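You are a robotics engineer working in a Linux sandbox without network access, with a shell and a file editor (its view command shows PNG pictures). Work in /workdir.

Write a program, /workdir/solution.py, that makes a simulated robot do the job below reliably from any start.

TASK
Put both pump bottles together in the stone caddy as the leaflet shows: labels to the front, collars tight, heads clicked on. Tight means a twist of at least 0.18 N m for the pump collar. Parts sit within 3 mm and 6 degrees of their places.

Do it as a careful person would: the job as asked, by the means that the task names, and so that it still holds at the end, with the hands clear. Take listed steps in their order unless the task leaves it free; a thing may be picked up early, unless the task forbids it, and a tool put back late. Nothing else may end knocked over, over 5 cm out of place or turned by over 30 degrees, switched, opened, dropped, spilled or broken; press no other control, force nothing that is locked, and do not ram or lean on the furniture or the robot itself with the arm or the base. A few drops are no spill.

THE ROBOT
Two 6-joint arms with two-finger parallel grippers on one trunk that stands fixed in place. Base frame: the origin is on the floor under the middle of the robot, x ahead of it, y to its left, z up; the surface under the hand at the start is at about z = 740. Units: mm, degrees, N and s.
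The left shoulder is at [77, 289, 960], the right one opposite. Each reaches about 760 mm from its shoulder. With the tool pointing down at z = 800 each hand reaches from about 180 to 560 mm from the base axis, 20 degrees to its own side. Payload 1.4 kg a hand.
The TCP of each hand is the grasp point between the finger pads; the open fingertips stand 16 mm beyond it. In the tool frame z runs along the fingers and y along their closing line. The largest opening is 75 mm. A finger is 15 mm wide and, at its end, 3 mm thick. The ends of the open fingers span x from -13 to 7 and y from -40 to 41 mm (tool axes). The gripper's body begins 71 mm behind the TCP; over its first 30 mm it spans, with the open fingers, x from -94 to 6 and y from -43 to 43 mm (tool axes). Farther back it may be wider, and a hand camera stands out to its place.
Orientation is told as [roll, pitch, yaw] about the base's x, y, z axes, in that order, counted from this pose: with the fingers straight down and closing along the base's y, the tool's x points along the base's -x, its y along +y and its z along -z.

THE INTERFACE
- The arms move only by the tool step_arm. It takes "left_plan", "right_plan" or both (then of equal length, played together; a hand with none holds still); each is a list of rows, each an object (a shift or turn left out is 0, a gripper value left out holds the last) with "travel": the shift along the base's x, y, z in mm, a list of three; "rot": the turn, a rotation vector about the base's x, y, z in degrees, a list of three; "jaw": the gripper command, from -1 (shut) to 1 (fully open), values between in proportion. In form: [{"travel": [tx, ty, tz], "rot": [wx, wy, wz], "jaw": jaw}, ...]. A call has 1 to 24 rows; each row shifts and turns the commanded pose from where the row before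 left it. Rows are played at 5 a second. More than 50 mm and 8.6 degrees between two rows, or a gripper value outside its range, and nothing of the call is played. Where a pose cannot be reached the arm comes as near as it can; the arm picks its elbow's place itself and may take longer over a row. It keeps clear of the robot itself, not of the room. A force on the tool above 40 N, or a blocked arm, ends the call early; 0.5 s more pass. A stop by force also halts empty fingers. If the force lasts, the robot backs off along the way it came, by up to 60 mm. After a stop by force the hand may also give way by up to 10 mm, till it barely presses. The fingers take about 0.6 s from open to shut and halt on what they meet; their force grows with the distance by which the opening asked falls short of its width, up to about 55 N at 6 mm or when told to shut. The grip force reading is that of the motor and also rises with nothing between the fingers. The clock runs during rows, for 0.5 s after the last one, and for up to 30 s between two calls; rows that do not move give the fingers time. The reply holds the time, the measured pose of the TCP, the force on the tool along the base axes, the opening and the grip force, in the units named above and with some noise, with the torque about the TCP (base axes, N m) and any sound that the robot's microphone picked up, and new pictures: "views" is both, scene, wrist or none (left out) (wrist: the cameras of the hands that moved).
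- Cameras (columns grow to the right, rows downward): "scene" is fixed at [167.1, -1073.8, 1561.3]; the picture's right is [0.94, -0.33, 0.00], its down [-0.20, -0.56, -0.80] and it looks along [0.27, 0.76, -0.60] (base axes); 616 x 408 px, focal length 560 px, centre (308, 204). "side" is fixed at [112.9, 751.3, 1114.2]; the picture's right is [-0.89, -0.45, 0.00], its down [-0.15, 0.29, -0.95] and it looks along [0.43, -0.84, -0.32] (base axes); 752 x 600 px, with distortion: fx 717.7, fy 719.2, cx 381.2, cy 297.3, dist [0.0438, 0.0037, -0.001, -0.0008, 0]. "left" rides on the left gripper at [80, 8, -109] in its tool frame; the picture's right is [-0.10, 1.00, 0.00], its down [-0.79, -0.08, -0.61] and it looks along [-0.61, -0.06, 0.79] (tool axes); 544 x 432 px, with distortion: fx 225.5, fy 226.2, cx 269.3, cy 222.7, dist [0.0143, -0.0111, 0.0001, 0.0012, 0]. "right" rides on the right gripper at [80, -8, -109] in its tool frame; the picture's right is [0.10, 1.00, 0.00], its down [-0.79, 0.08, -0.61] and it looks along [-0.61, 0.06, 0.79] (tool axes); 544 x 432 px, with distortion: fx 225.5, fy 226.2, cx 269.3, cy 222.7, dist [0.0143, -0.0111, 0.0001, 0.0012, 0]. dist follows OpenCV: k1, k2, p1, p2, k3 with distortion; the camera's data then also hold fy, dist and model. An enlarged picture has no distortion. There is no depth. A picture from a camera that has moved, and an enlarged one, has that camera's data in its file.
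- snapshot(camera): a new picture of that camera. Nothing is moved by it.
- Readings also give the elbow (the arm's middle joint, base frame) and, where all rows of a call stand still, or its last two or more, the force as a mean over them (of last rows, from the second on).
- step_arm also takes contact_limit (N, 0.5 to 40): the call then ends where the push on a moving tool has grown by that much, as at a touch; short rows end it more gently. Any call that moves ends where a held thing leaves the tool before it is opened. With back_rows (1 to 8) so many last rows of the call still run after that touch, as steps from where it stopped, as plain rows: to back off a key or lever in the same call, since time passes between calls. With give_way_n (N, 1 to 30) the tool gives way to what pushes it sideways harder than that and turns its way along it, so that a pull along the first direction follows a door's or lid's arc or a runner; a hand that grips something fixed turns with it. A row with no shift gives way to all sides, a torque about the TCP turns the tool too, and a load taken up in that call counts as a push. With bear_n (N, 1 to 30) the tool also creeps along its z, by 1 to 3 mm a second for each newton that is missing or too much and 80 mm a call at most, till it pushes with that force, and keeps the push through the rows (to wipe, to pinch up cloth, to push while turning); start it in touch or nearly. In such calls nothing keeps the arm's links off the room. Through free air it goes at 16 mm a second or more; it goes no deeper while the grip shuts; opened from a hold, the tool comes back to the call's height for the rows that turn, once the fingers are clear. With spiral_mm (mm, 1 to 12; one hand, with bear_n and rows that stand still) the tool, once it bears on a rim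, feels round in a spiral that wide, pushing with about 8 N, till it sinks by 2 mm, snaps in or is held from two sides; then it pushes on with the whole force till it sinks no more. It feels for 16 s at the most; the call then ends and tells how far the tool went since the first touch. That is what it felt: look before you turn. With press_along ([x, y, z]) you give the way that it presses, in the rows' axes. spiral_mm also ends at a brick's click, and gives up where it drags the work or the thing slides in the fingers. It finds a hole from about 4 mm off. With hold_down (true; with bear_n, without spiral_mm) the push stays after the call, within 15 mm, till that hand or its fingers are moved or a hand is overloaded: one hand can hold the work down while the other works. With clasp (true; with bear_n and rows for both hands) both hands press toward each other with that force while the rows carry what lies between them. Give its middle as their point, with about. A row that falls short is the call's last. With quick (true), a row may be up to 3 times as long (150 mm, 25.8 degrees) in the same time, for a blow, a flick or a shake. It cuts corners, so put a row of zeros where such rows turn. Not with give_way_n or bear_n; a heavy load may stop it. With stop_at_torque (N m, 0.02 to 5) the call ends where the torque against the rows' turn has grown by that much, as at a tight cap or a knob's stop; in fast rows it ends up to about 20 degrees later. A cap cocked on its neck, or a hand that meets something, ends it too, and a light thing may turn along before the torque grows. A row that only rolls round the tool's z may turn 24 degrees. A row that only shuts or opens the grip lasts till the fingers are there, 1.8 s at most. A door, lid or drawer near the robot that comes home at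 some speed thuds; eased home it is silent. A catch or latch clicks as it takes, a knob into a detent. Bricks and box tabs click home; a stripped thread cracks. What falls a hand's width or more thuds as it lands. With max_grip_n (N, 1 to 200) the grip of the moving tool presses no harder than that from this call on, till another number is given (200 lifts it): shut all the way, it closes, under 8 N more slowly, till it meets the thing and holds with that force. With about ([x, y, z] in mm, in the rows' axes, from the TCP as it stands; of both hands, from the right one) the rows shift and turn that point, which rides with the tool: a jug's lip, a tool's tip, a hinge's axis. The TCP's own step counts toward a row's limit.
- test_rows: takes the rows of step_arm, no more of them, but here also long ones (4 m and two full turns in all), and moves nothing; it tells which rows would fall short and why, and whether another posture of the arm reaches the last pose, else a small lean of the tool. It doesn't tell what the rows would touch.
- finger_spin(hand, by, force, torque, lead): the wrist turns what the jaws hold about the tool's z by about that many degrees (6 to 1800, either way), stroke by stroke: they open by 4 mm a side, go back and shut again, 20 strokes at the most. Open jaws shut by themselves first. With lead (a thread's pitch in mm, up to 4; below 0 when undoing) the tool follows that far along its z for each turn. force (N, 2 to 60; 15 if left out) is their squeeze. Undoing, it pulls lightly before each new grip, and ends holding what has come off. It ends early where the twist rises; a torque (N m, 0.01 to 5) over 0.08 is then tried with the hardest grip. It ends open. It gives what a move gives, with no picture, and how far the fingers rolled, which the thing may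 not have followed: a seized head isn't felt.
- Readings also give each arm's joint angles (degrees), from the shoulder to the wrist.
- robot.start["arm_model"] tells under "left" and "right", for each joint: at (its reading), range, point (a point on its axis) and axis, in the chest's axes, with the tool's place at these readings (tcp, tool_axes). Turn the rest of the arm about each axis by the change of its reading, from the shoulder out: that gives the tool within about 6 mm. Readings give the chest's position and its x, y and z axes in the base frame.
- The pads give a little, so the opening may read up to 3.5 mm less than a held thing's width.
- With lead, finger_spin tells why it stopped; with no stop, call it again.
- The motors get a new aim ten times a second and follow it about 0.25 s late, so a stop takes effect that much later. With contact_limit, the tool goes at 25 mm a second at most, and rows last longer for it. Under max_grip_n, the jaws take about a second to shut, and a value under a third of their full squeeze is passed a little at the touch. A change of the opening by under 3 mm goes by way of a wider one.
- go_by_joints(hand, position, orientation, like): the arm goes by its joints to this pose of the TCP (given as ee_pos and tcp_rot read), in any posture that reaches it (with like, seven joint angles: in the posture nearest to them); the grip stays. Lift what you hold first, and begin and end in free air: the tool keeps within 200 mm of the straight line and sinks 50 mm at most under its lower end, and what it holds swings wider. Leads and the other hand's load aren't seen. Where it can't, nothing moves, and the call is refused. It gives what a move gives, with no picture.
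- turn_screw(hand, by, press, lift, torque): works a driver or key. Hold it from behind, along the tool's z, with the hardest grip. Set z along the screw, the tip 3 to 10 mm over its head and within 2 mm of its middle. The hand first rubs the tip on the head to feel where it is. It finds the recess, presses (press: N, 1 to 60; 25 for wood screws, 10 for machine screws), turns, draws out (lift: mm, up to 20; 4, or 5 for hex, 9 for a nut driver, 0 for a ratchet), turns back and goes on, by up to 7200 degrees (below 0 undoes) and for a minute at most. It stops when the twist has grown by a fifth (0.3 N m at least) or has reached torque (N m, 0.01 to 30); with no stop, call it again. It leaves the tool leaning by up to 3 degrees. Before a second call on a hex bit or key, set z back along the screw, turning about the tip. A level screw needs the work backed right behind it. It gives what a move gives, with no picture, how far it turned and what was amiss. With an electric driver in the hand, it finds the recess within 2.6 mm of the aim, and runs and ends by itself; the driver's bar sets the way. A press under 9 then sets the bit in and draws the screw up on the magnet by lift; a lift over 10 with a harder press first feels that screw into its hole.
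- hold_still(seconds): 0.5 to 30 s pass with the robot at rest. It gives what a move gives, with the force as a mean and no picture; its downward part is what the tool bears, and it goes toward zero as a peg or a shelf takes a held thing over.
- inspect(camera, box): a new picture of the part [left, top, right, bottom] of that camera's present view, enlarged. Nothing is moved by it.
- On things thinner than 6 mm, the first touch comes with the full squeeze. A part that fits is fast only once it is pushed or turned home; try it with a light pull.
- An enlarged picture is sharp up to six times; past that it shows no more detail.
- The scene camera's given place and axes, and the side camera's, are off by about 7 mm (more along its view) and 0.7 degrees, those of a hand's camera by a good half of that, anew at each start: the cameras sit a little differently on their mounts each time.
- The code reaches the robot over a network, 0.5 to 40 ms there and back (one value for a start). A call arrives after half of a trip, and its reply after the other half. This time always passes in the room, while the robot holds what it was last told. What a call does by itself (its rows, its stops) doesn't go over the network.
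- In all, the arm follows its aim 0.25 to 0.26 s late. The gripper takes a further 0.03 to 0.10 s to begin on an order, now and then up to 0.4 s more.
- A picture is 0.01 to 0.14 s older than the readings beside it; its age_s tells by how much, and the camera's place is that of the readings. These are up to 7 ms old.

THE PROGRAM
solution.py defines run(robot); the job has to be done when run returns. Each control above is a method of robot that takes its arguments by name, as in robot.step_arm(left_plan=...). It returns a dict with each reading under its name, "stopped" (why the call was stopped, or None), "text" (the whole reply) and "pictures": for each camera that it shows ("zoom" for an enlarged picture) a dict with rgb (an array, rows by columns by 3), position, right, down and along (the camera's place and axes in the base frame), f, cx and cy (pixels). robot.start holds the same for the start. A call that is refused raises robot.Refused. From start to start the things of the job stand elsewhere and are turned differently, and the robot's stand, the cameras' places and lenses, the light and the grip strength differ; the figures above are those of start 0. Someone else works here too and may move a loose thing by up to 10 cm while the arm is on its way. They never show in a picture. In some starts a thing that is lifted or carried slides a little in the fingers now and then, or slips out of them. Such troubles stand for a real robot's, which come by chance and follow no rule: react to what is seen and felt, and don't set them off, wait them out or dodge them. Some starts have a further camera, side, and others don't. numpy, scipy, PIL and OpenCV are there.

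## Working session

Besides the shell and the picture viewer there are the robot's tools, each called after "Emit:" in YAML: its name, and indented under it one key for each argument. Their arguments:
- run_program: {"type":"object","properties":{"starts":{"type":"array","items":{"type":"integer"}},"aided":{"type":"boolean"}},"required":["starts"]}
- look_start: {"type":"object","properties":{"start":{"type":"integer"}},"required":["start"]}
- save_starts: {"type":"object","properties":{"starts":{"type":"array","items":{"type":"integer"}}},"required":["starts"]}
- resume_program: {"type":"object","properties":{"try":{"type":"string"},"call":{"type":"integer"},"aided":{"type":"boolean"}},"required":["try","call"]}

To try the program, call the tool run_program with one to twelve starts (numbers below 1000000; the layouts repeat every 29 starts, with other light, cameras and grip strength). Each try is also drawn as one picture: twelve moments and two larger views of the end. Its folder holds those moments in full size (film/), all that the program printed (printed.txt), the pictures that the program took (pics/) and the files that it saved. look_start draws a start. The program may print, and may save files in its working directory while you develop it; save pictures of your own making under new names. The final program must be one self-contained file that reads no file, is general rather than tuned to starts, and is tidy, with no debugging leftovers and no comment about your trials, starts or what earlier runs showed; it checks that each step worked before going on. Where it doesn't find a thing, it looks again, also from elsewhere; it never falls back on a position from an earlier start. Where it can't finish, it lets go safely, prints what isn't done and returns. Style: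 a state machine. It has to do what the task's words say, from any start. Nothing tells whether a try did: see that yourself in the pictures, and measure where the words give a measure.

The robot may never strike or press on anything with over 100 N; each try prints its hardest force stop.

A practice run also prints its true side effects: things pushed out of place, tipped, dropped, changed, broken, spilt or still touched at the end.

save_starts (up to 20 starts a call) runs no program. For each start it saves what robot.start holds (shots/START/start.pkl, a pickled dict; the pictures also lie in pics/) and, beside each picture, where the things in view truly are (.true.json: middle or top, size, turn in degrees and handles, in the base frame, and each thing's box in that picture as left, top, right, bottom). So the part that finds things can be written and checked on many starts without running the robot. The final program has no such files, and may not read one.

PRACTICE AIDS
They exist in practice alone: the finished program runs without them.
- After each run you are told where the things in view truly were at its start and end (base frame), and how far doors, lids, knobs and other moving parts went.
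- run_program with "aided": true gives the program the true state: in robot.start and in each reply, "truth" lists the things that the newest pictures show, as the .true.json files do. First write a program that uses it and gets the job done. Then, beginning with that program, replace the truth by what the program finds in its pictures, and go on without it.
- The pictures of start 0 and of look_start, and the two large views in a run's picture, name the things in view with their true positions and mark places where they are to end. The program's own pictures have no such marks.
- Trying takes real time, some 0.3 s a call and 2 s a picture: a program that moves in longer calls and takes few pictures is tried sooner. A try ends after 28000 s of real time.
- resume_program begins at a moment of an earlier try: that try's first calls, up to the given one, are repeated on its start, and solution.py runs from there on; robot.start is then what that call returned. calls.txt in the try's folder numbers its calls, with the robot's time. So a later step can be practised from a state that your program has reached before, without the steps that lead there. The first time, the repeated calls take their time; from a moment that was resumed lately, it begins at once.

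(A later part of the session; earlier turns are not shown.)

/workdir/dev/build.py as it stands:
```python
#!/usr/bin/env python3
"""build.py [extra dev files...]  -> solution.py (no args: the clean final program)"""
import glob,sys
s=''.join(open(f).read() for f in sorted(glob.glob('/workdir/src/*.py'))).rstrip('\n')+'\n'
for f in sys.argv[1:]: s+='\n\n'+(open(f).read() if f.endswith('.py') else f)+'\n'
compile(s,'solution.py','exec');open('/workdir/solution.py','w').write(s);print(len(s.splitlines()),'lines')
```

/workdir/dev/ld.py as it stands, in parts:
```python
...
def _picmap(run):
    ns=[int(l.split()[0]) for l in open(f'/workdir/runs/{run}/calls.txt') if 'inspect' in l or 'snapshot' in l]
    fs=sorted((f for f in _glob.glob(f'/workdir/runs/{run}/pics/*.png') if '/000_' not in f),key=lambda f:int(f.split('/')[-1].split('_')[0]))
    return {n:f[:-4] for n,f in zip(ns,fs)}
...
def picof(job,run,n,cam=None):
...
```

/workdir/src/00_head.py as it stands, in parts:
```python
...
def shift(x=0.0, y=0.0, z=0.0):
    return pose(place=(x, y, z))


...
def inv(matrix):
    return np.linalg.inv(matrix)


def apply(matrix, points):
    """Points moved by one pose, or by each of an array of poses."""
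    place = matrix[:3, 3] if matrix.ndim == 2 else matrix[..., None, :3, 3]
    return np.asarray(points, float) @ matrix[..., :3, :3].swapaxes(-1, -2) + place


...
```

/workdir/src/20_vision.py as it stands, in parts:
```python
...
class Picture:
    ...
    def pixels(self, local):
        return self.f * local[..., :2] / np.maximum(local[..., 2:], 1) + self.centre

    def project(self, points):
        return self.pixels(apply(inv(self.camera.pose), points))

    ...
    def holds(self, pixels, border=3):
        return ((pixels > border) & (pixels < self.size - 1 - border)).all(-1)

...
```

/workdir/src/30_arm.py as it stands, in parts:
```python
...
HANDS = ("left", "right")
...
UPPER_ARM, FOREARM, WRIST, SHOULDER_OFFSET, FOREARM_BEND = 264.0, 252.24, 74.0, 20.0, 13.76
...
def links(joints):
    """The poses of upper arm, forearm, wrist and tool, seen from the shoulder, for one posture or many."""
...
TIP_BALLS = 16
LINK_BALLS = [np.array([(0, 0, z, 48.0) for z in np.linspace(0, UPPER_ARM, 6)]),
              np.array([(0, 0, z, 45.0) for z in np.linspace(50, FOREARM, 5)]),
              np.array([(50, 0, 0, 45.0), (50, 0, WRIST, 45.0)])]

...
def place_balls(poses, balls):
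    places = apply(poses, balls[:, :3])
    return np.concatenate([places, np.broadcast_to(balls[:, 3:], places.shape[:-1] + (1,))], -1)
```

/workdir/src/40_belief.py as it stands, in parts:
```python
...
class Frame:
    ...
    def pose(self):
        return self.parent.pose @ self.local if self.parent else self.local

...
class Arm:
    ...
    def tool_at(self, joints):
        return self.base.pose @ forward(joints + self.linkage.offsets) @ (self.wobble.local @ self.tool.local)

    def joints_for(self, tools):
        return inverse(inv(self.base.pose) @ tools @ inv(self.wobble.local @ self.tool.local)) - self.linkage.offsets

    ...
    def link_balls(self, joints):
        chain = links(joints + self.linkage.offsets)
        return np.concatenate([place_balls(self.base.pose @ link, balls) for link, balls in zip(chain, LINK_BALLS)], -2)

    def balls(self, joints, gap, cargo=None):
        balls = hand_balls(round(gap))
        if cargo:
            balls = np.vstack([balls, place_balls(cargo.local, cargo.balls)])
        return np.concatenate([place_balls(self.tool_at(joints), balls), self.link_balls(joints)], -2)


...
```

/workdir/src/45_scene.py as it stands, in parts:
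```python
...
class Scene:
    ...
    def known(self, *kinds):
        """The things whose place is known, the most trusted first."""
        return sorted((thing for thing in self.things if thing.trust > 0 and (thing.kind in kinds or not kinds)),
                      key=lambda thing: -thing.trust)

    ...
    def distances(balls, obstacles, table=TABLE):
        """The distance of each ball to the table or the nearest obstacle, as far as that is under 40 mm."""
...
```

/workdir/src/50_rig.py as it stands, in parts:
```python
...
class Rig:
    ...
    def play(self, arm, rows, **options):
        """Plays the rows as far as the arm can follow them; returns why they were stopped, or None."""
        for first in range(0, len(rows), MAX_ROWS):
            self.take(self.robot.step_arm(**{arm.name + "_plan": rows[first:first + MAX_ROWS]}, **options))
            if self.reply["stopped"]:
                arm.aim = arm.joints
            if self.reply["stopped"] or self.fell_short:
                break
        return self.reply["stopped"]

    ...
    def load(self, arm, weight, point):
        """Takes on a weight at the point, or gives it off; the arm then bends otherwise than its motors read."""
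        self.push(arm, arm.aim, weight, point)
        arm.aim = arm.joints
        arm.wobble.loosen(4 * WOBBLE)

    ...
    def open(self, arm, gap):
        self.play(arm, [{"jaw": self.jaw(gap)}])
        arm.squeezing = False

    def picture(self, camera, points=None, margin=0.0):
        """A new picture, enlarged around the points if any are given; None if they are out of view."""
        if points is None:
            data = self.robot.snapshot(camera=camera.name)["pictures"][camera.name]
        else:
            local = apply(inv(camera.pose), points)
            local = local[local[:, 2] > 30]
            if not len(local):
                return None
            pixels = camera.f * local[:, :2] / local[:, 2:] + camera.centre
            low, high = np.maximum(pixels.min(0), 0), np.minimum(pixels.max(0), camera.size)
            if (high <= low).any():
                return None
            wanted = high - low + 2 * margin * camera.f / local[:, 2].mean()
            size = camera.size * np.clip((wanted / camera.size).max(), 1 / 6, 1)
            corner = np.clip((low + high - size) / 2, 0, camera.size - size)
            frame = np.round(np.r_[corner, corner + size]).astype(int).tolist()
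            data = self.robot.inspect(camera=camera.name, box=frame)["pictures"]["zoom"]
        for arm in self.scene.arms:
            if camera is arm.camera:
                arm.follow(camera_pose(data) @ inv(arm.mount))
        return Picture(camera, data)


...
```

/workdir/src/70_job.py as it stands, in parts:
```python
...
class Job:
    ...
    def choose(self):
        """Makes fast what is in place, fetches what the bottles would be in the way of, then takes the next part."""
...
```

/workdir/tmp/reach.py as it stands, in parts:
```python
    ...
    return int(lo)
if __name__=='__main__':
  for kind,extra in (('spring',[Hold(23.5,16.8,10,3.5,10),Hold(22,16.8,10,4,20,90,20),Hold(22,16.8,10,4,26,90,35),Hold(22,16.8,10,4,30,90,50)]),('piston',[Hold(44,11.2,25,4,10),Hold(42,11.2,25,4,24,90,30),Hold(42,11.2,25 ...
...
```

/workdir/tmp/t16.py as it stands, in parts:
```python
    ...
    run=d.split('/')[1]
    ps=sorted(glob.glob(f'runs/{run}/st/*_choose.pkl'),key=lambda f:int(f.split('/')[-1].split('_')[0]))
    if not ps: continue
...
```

```bash
cd /workdir && cat > tmp/s.py <<'E'
from dev.ld import *
np.set_printoptions(precision=1,suppress=True,linewidth=160)
run='051_start4029'
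j=load(run+'/st/677_choose.pkl')
arm=j.scene.arms[0]
ims=[]
for n in (668,670):
    p=picof(j,run,n);im=p.rgb[...,::-1].copy() if hasattr(p,'rgb') else None
    k=3;c=p.project(np.array([430,20,860.])).astype(int)
    big=cv2.resize(im,None,fx=k,fy=k,interpolation=cv2.INTER_CUBIC)
    big=np.clip(255*(big/255.)**0.6,0,255).astype(np.uint8)
    h=110
    x0,y0=max(c[0]-h,0),max(c[1]-h,0)
    ims.append(cv2.resize(big[k*y0:k*(y0+2*h),k*x0:k*(x0+2*h)],(660,660)))
cv2.imwrite('tmp/a.png',np.hstack(ims))
j=load(run+'/st/661_recover.pkl');arm=j.move.arm
for up in (28,20,10,0):
    q=arm.joints_for(shift(z=up)@arm.tool_at(arm.aim));b=arm.balls(q,arm.gap)
    print(up,q,[(t.kind,round(float(j.scene.distances(b,[(t.pose,t.blocks)],0).min()),1)) for t in j.scene.known() if j.scene.distances(b,[(t.pose,t.blocks)],0).min()<45])
print(arm.tool_at(arm.aim))
for t in j.scene.known('piston','collar'): print(t.kind,apply(inv(arm.tool_at(arm.joints)),apply(t.pose,[0,0,t.blocks[-1].top])),apply(inv(arm.tool_at(arm.aim)),apply(t.pose,[0,0,t.blocks[-1].top])))
E
export OMP_NUM_THREADS=1; python -m tmp.s
```

```text
28 [-32.1  43.2  92.   50.3  43.   95.7] [('caddy', 42.1), ('green', 18.9), ('barrel', 23.4), ('collar', 18.6), ('head', 15.6), ('piston', 29.9), ('spring', 31.0)]
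20 [-32.1  44.2  92.4  48.9  43.   95.6] [('caddy', 36.8), ('green', 15.5), ('barrel', 24.4), ('collar', 18.6), ('head', 9.3), ('piston', 30.8), ('spring', 31.0)]
10 [-32.2  45.4  92.8  47.3  43.   95.6] [('caddy', 30.3), ('green', 13.7), ('barrel', 26.3), ('collar', 19.3), ('head', 6.8), ('piston', 33.8), ('spring', 31.0)]
0 [-32.2  46.7  93.1  45.7  43.   95.6] [('caddy', 23.3), ('green', 13.7), ('barrel', 26.3), ('collar', 22.4), ('head', 6.8), ('piston', 38.3), ('spring', 31.2)]
[[  0.4   0.8  -0.4 356.6]
 [  0.6  -0.6  -0.5  17.6]
 [ -0.7  -0.   -0.7 765.8]
 [  0.    0.    0.    1. ]]
collar [  -6.6   67.6 -117.2] [ -16.4   82.1 -129.8]
collar [-64.  131.8 -57.5] [-77.9 146.3 -74.4]
piston [-85.5 134.3 -80.1] [-99.7 145.5 -96.9]
piston [ -27.2   71.2 -140.4] [ -37.4   82.4 -153. ]
```

View /workdir/tmp/a.png

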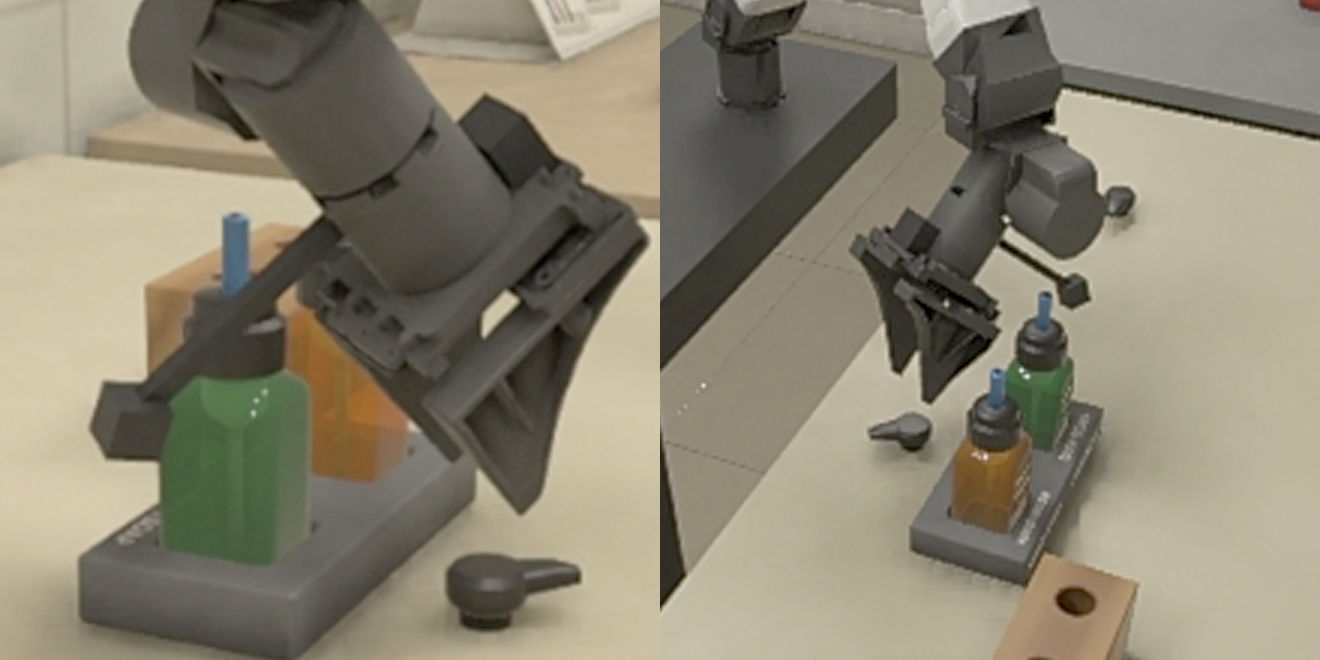

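```bash
cd /workdir && cat > tmp/s.py <<'E'
from dev.ld import *
import dev.lib as L
np.set_printoptions(precision=1,suppress=True,linewidth=160)
run='051_start4029'
j=load(run+'/st/677_choose.pkl')
arm=j.scene.arms[0]
ims=[]
for n in (668,670):
    p=picof(j,run,n);im=p.rgb[...,::-1].copy()
    k=3;c=p.project(np.array([400,80,950.])).astype(int)
    big=cv2.resize(im,None,fx=k,fy=k,interpolation=cv2.INTER_CUBIC)
    big=np.clip(255*(big/255.)**0.6,0,255).astype(np.uint8)
    b=arm.balls(arm.joints,arm.gap);b=b[b[:,3]>20]
    for *ce,r in place_balls(inv(p.camera.pose),b):
        if ce[2]>60: cv2.circle(big,(k*(p.pixels(np.array(ce))+.5)).astype(int).tolist(),int(k*r*p.f/ce[2]),(0,0,255),1)
    h=int(190*p.f/apply(inv(p.camera.pose),np.array([400,80,950.]))[2])
    big=np.pad(big,((k*h,k*h),(k*h,k*h),(0,0)))
    ims.append(cv2.resize(big[k*c[1]:k*(c[1]+2*h),k*c[0]:k*(c[0]+2*h)],(660,660),interpolation=cv2.INTER_AREA))
cv2.imwrite('tmp/a.png',np.hstack(ims))
E
export OMP_NUM_THREADS=1; python -m tmp.s
```

```text
(no output)
```

View /workdir/tmp/a.png

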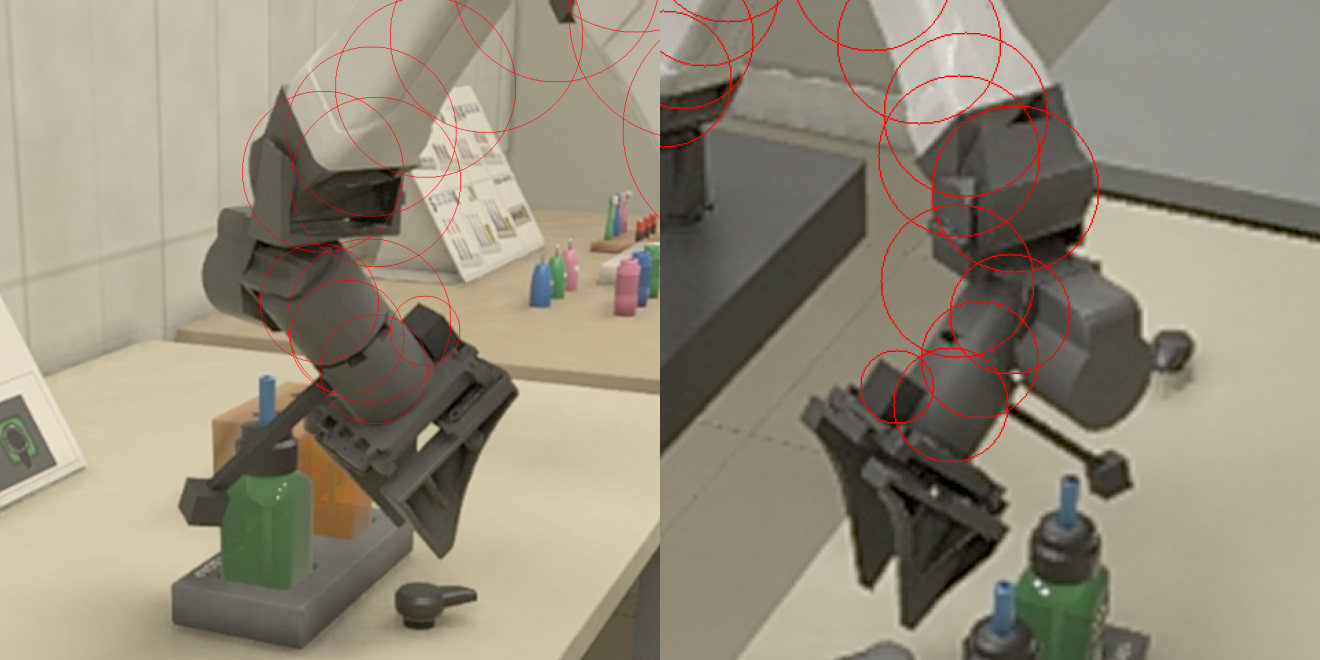

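```bash
cd /workdir && cat > tmp/drum.py <<'E'
from dev.ld import *
import dev.lib as L,glob,re,sys
def cases():
    for f in sorted(glob.glob('runs/0[45]*_start*/st/*_recover.pkl')):
        run=f.split('/')[1];n=int(f.split('/')[-1].split('_')[0])
        later=sorted((int(g.split('/')[-1].split('_')[0]),g) for g in glob.glob(f'runs/{run}/st/*_choose.pkl') if int(g.split('/')[-1].split('_')[0])>n)
        if not later: continue
        m,g=later[0]
        calls={int(l.split()[0]):l.split()[-1] for l in open(f'runs/{run}/calls.txt')}
        snaps=[k for k in range(n,m+1) if calls.get(k)=='snapshot']
        if not snaps or any(calls[k]=='step_arm' for k in range(snaps[0],m+1)): continue
        yield run,g[5:],snaps[:-1]
def tile(run,st,n,size=330,mode='wire'):
    j=load(st);arm=j.arm;p=picof(j,run,n);k=4
    big=cv2.resize(p.rgb[...,::-1],None,fx=k,fy=k,interpolation=cv2.INTER_CUBIC);big=np.clip(255*(big/255.)**0.6,0,255).astype(np.uint8)
    W=arm.base.pose@links(arm.joints+arm.linkage.offsets)[2]
    px=lambda q:(k*(p.project(q)+.5)).astype(np.int32)
    if mode=='wire':
        t=np.linspace(0,2*np.pi,40)
        for x in (-28,-85): cv2.polylines(big,[px(apply(W,np.c_[0*t+x,29*np.cos(t),WRIST+29*np.sin(t)]))],True,(0,0,255),1,cv2.LINE_AA)
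    else:
        b=arm.balls(arm.joints,arm.gap);b=b[b[:,3]>14]
        for *ce,r in place_balls(inv(p.camera.pose),b):
            if ce[2]>60: cv2.circle(big,(k*(p.pixels(np.array(ce))+.5)).astype(int).tolist(),int(k*r*p.f/ce[2]),(0,0,255),1,cv2.LINE_AA)
    mid=apply(W,[0,0,80.]);c=p.project(mid).astype(int);h=int(170*p.f/apply(inv(p.camera.pose),mid)[2])
    if not p.holds(c.astype(float),30): return None
    big=np.pad(big,((k*h,k*h),(k*h,k*h),(0,0)))
    im=cv2.resize(big[k*c[1]:k*(c[1]+2*h),k*c[0]:k*(c[0]+2*h)],(size,size),interpolation=cv2.INTER_AREA)
    cv2.putText(im,f'{arm.name} {p.camera.name}',(3,14),0,0.45,(255,0,0),1);return im,arm.name,p.camera.name
if __name__=='__main__':
    T={};mode=sys.argv[1]
    for run,st,snaps in cases():
        for n in snaps:
            try: r=tile(run,st,n,430,mode)
            except Exception as e: r=None
            if r: T.setdefault(r[1:],[]).append(r[0])
        if all(len(T.get((a,'side'),[]))>=3 for a in HANDS): break
    ims=(T[('left','side')]+T[('left','scene')])[:3]+(T[('right','side')]+T[('right','scene')])[:3]
    cv2.imwrite('tmp/a.png',np.vstack([np.hstack(ims[:3]),np.hstack(ims[3:6])]))
E
export OMP_NUM_THREADS=1; python -m tmp.drum wire
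```

```text
(no output)
```

View /workdir/tmp/a.png

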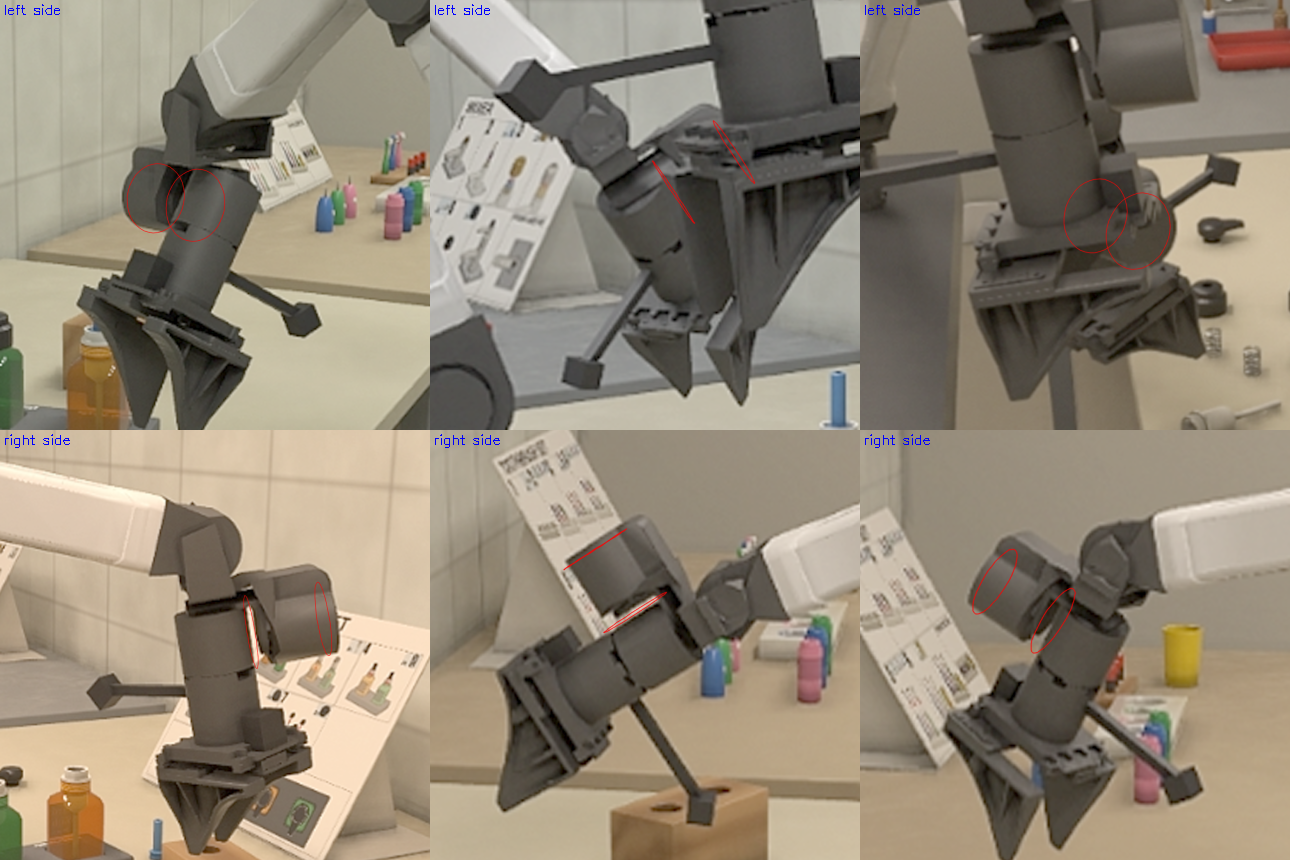

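```bash
cd /workdir && cat > tmp/s.py <<'E'
from dev.sub import *
sub('src/30_arm.py',"np.array([(50, 0, 0, 45.0), (50, 0, WRIST, 45.0)])]","np.array([(0, 0, WRIST - 15, 42.0), (-65, 0, WRIST, 42.0), (-62, 0, WRIST - 25, 36.0)])]")
E
export OMP_NUM_THREADS=1; python -m tmp.s; sed -i 's/b=b\[b\[:,3\]>14\]/b=b[b[:,3]>6]/; s/h=int(170/h=int(210/' tmp/drum.py; python -m tmp.drum balls; grep -n "link_balls\|\.balls(" src/*.py | cut -c1-170
```

```text
src/40_belief.py:195:    def link_balls(self, joints):
src/40_belief.py:203:        return np.concatenate([place_balls(self.tool_at(joints), balls), self.link_balls(joints)], -2)
src/45_scene.py:97:                balls = np.vstack([balls, place_balls(back, arm.link_balls(arm.joints))])
src/55_plan.py:103:            balls, other = arm.balls(joints[:, able], gap), self.scene.other(arm)
src/55_plan.py:111:        return self.scene.distances(arm.balls(arm.joints, arm.gap), self.scene.obstacles()).min()
src/55_plan.py:260:        balls = arm.balls(arm.joints_for(thing.pose @ all_grips[costs.argmin()]), hold.width + hold.room)
src/55_plan.py:318:            balls = arm.balls(joints[best], FULL_GAP)
src/55_plan.py:347:        neighbour = other.balls(other.joints, other.gap)
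src/55_plan.py:355:            balls = arm.balls(joints, gap, cargo)
src/60_find.py:118:            for *centre, radius in [] if own else place_balls(inv(picture.camera.pose), arm.balls(arm.joints, arm.gap)):
```

View /workdir/tmp/a.png

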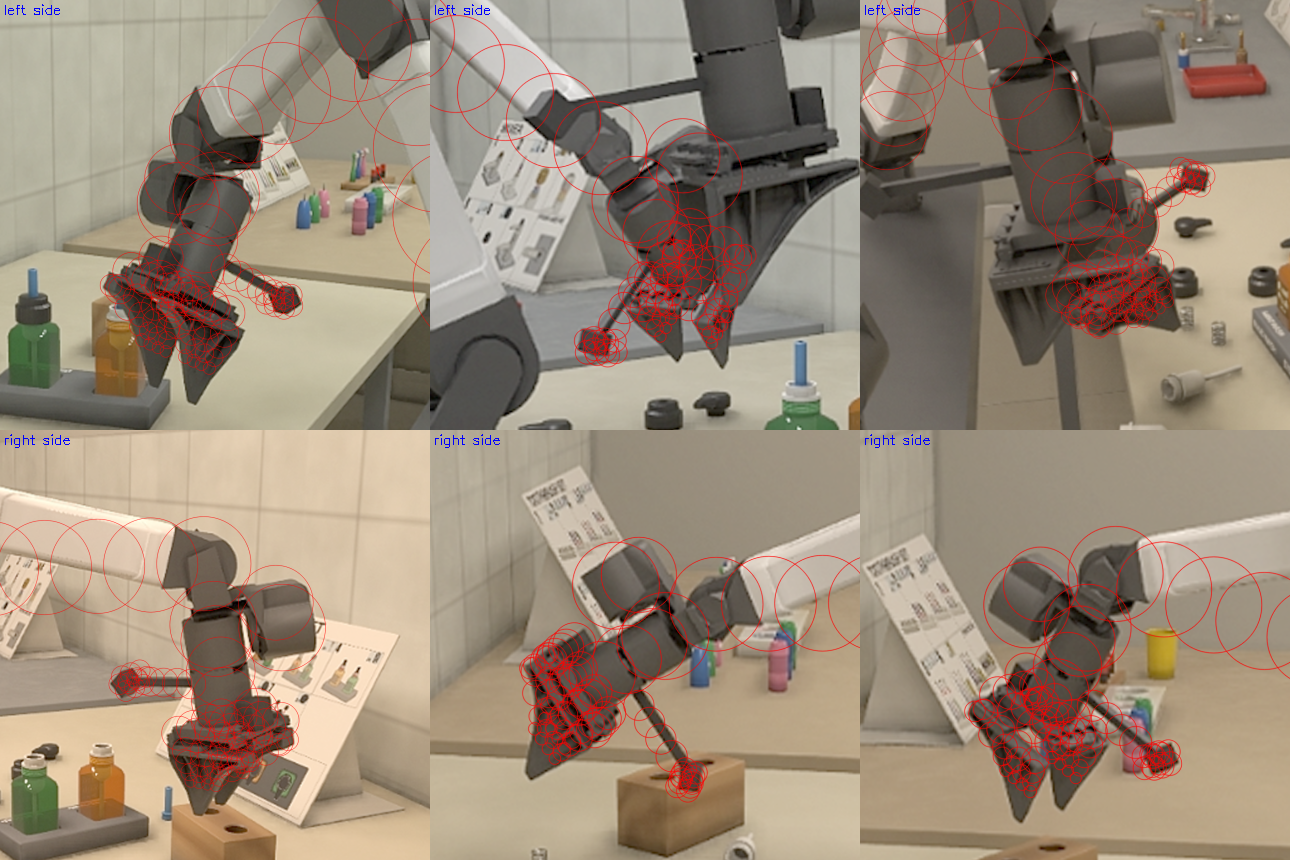

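```bash
cd /workdir && cat > tmp/s.py <<'E'
from dev.sub import *
sub('src/30_arm.py',"np.array([(0, 0, z, 45.0) for z in np.linspace(50, FOREARM, 5)]),","np.linspace((-58, 0, 14, 45), (0, 0, FOREARM, 45), 6),",
"LINK_BALLS = [np.array([(0, 0, z, 48.0) for z in np.linspace(0, UPPER_ARM, 6)]),","LINK_BALLS = [np.linspace((0, 0, 0, 48), (0, 0, UPPER_ARM, 48), 6),",
"(0, 0, WRIST - 15, 42.0), (-65, 0, WRIST, 42.0), (-62, 0, WRIST - 25, 36.0)","(0, 0, WRIST - 15, 42), (-65, 0, WRIST, 42), (-62, 0, WRIST - 25, 36)")
E
export OMP_NUM_THREADS=1; python -m tmp.s; sed -i 's/b=b\[b\[:,3\]>6\]/b=b[b[:,3]>25]/; s/h=int(210/h=int(380/' tmp/drum.py; python -m tmp.drum balls
cat > tmp/s.py <<'E'
from dev.ld import *
import glob
np.set_printoptions(precision=1,suppress=True,linewidth=160)
j=load('051_start4029/st/661_recover.pkl');arm=j.move.arm
for q in (arm.joints,arm.aim):
    b=arm.link_balls(q)[-2:]
    print([(t.kind,round(float(j.scene.distances(b,[(t.pose,t.blocks)],0).min()),1)) for t in j.scene.known() if j.scene.distances(b,[(t.pose,t.blocks)],0).min()<30])
j=load('051_start4029/st/656_choose.pkl');j.choose();m=j.move;print(m.arm.name,m.cost,m.arm.joints_for(m.thing.pose@m.grip))
R=[]
for f in glob.glob('runs/0[45][179]_start*/st/*_grasp.pkl'):
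    try: j=load(f[5:])
    except Exception: continue
    arm=j.move.arm;b=arm.link_balls(arm.joints)[-2:]
    d=[(round(float(j.scene.distances(b,[(t.pose,t.blocks)],0).min()),1),t.kind) for t in j.scene.known()]
    R.append((*min(d),j.move.thing.kind,f[5:]))
R.sort();print(len(R),*R[:14],sep='\n')
E
python -m tmp.s
```

```text
[('green', 29.2), ('barrel', 17.4), ('collar', 12.5), ('piston', -17.6), ('spring', 29.3)]
[('green', 14.0), ('barrel', 2.5), ('collar', -2.9), ('piston', -26.0), ('spring', 15.0)]
left 3.3492242822572065 [-30.3  40.4 109.7  18.5  47.7  72.2]
529
(-10.8, 'amber', 'barrel', '049_start4001/st/215_grasp.pkl')
(-5.4, 'amber', 'barrel', '051_start4030/st/247_grasp.pkl')
(4.9, 'head', 'head', '051_start4029/st/736_grasp.pkl')
(16.0, 'collar', 'head', '047_start3020/st/606_grasp.pkl')
(18.0, 'green', 'barrel', '047_start3001/st/474_grasp.pkl')
(18.9, 'amber', 'barrel', '049_start3001/st/171_grasp.pkl')
(20.3, 'barrel', 'barrel', '047_start3003/st/209_grasp.pkl')
(20.4, 'collar', 'head', '049_start4006/st/616_grasp.pkl')
(22.6, 'stand', 'barrel', '047_start3006/st/224_grasp.pkl')
(26.0, 'amber', 'barrel', '049_start4002/st/169_grasp.pkl')
(26.2, 'barrel', 'barrel', '051_start4024/st/165_grasp.pkl')
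(27.2, 'amber', 'barrel', '051_start4031/st/180_grasp.pkl')
(32.5, 'green', 'barrel', '051_start4014/st/164_grasp.pkl')
(35.0, 'amber', 'barrel', '049_start4007/st/228_grasp.pkl')
```

View /workdir/tmp/a.png

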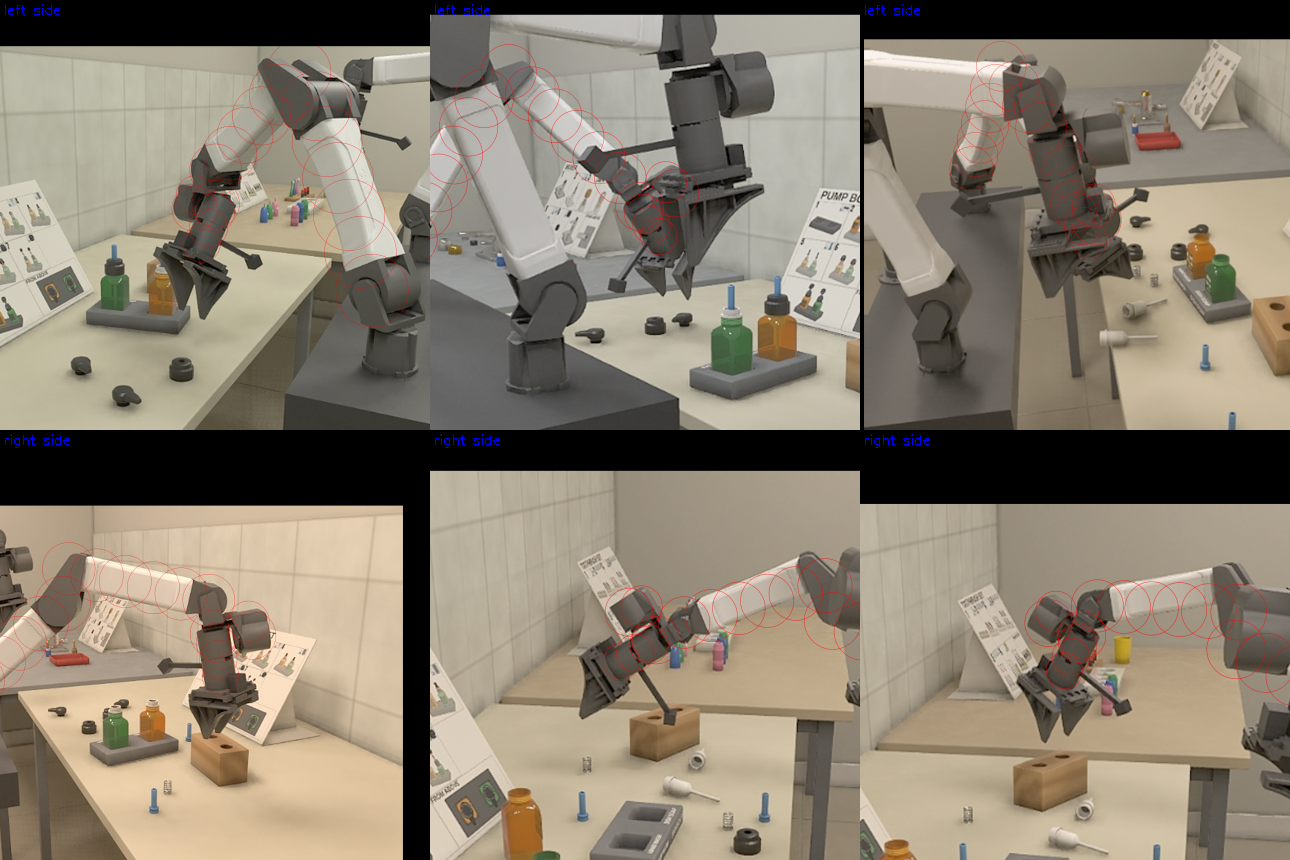

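```bash
cd /workdir; mkdir -p old/v13; cp src/*.py old/v13; python dev/build.py; python dev/lint.py | tail -1; dev/B
```

```text
2747 lines
lines 2747 >120: 0 >130: 0 max 120
2857 lines
```

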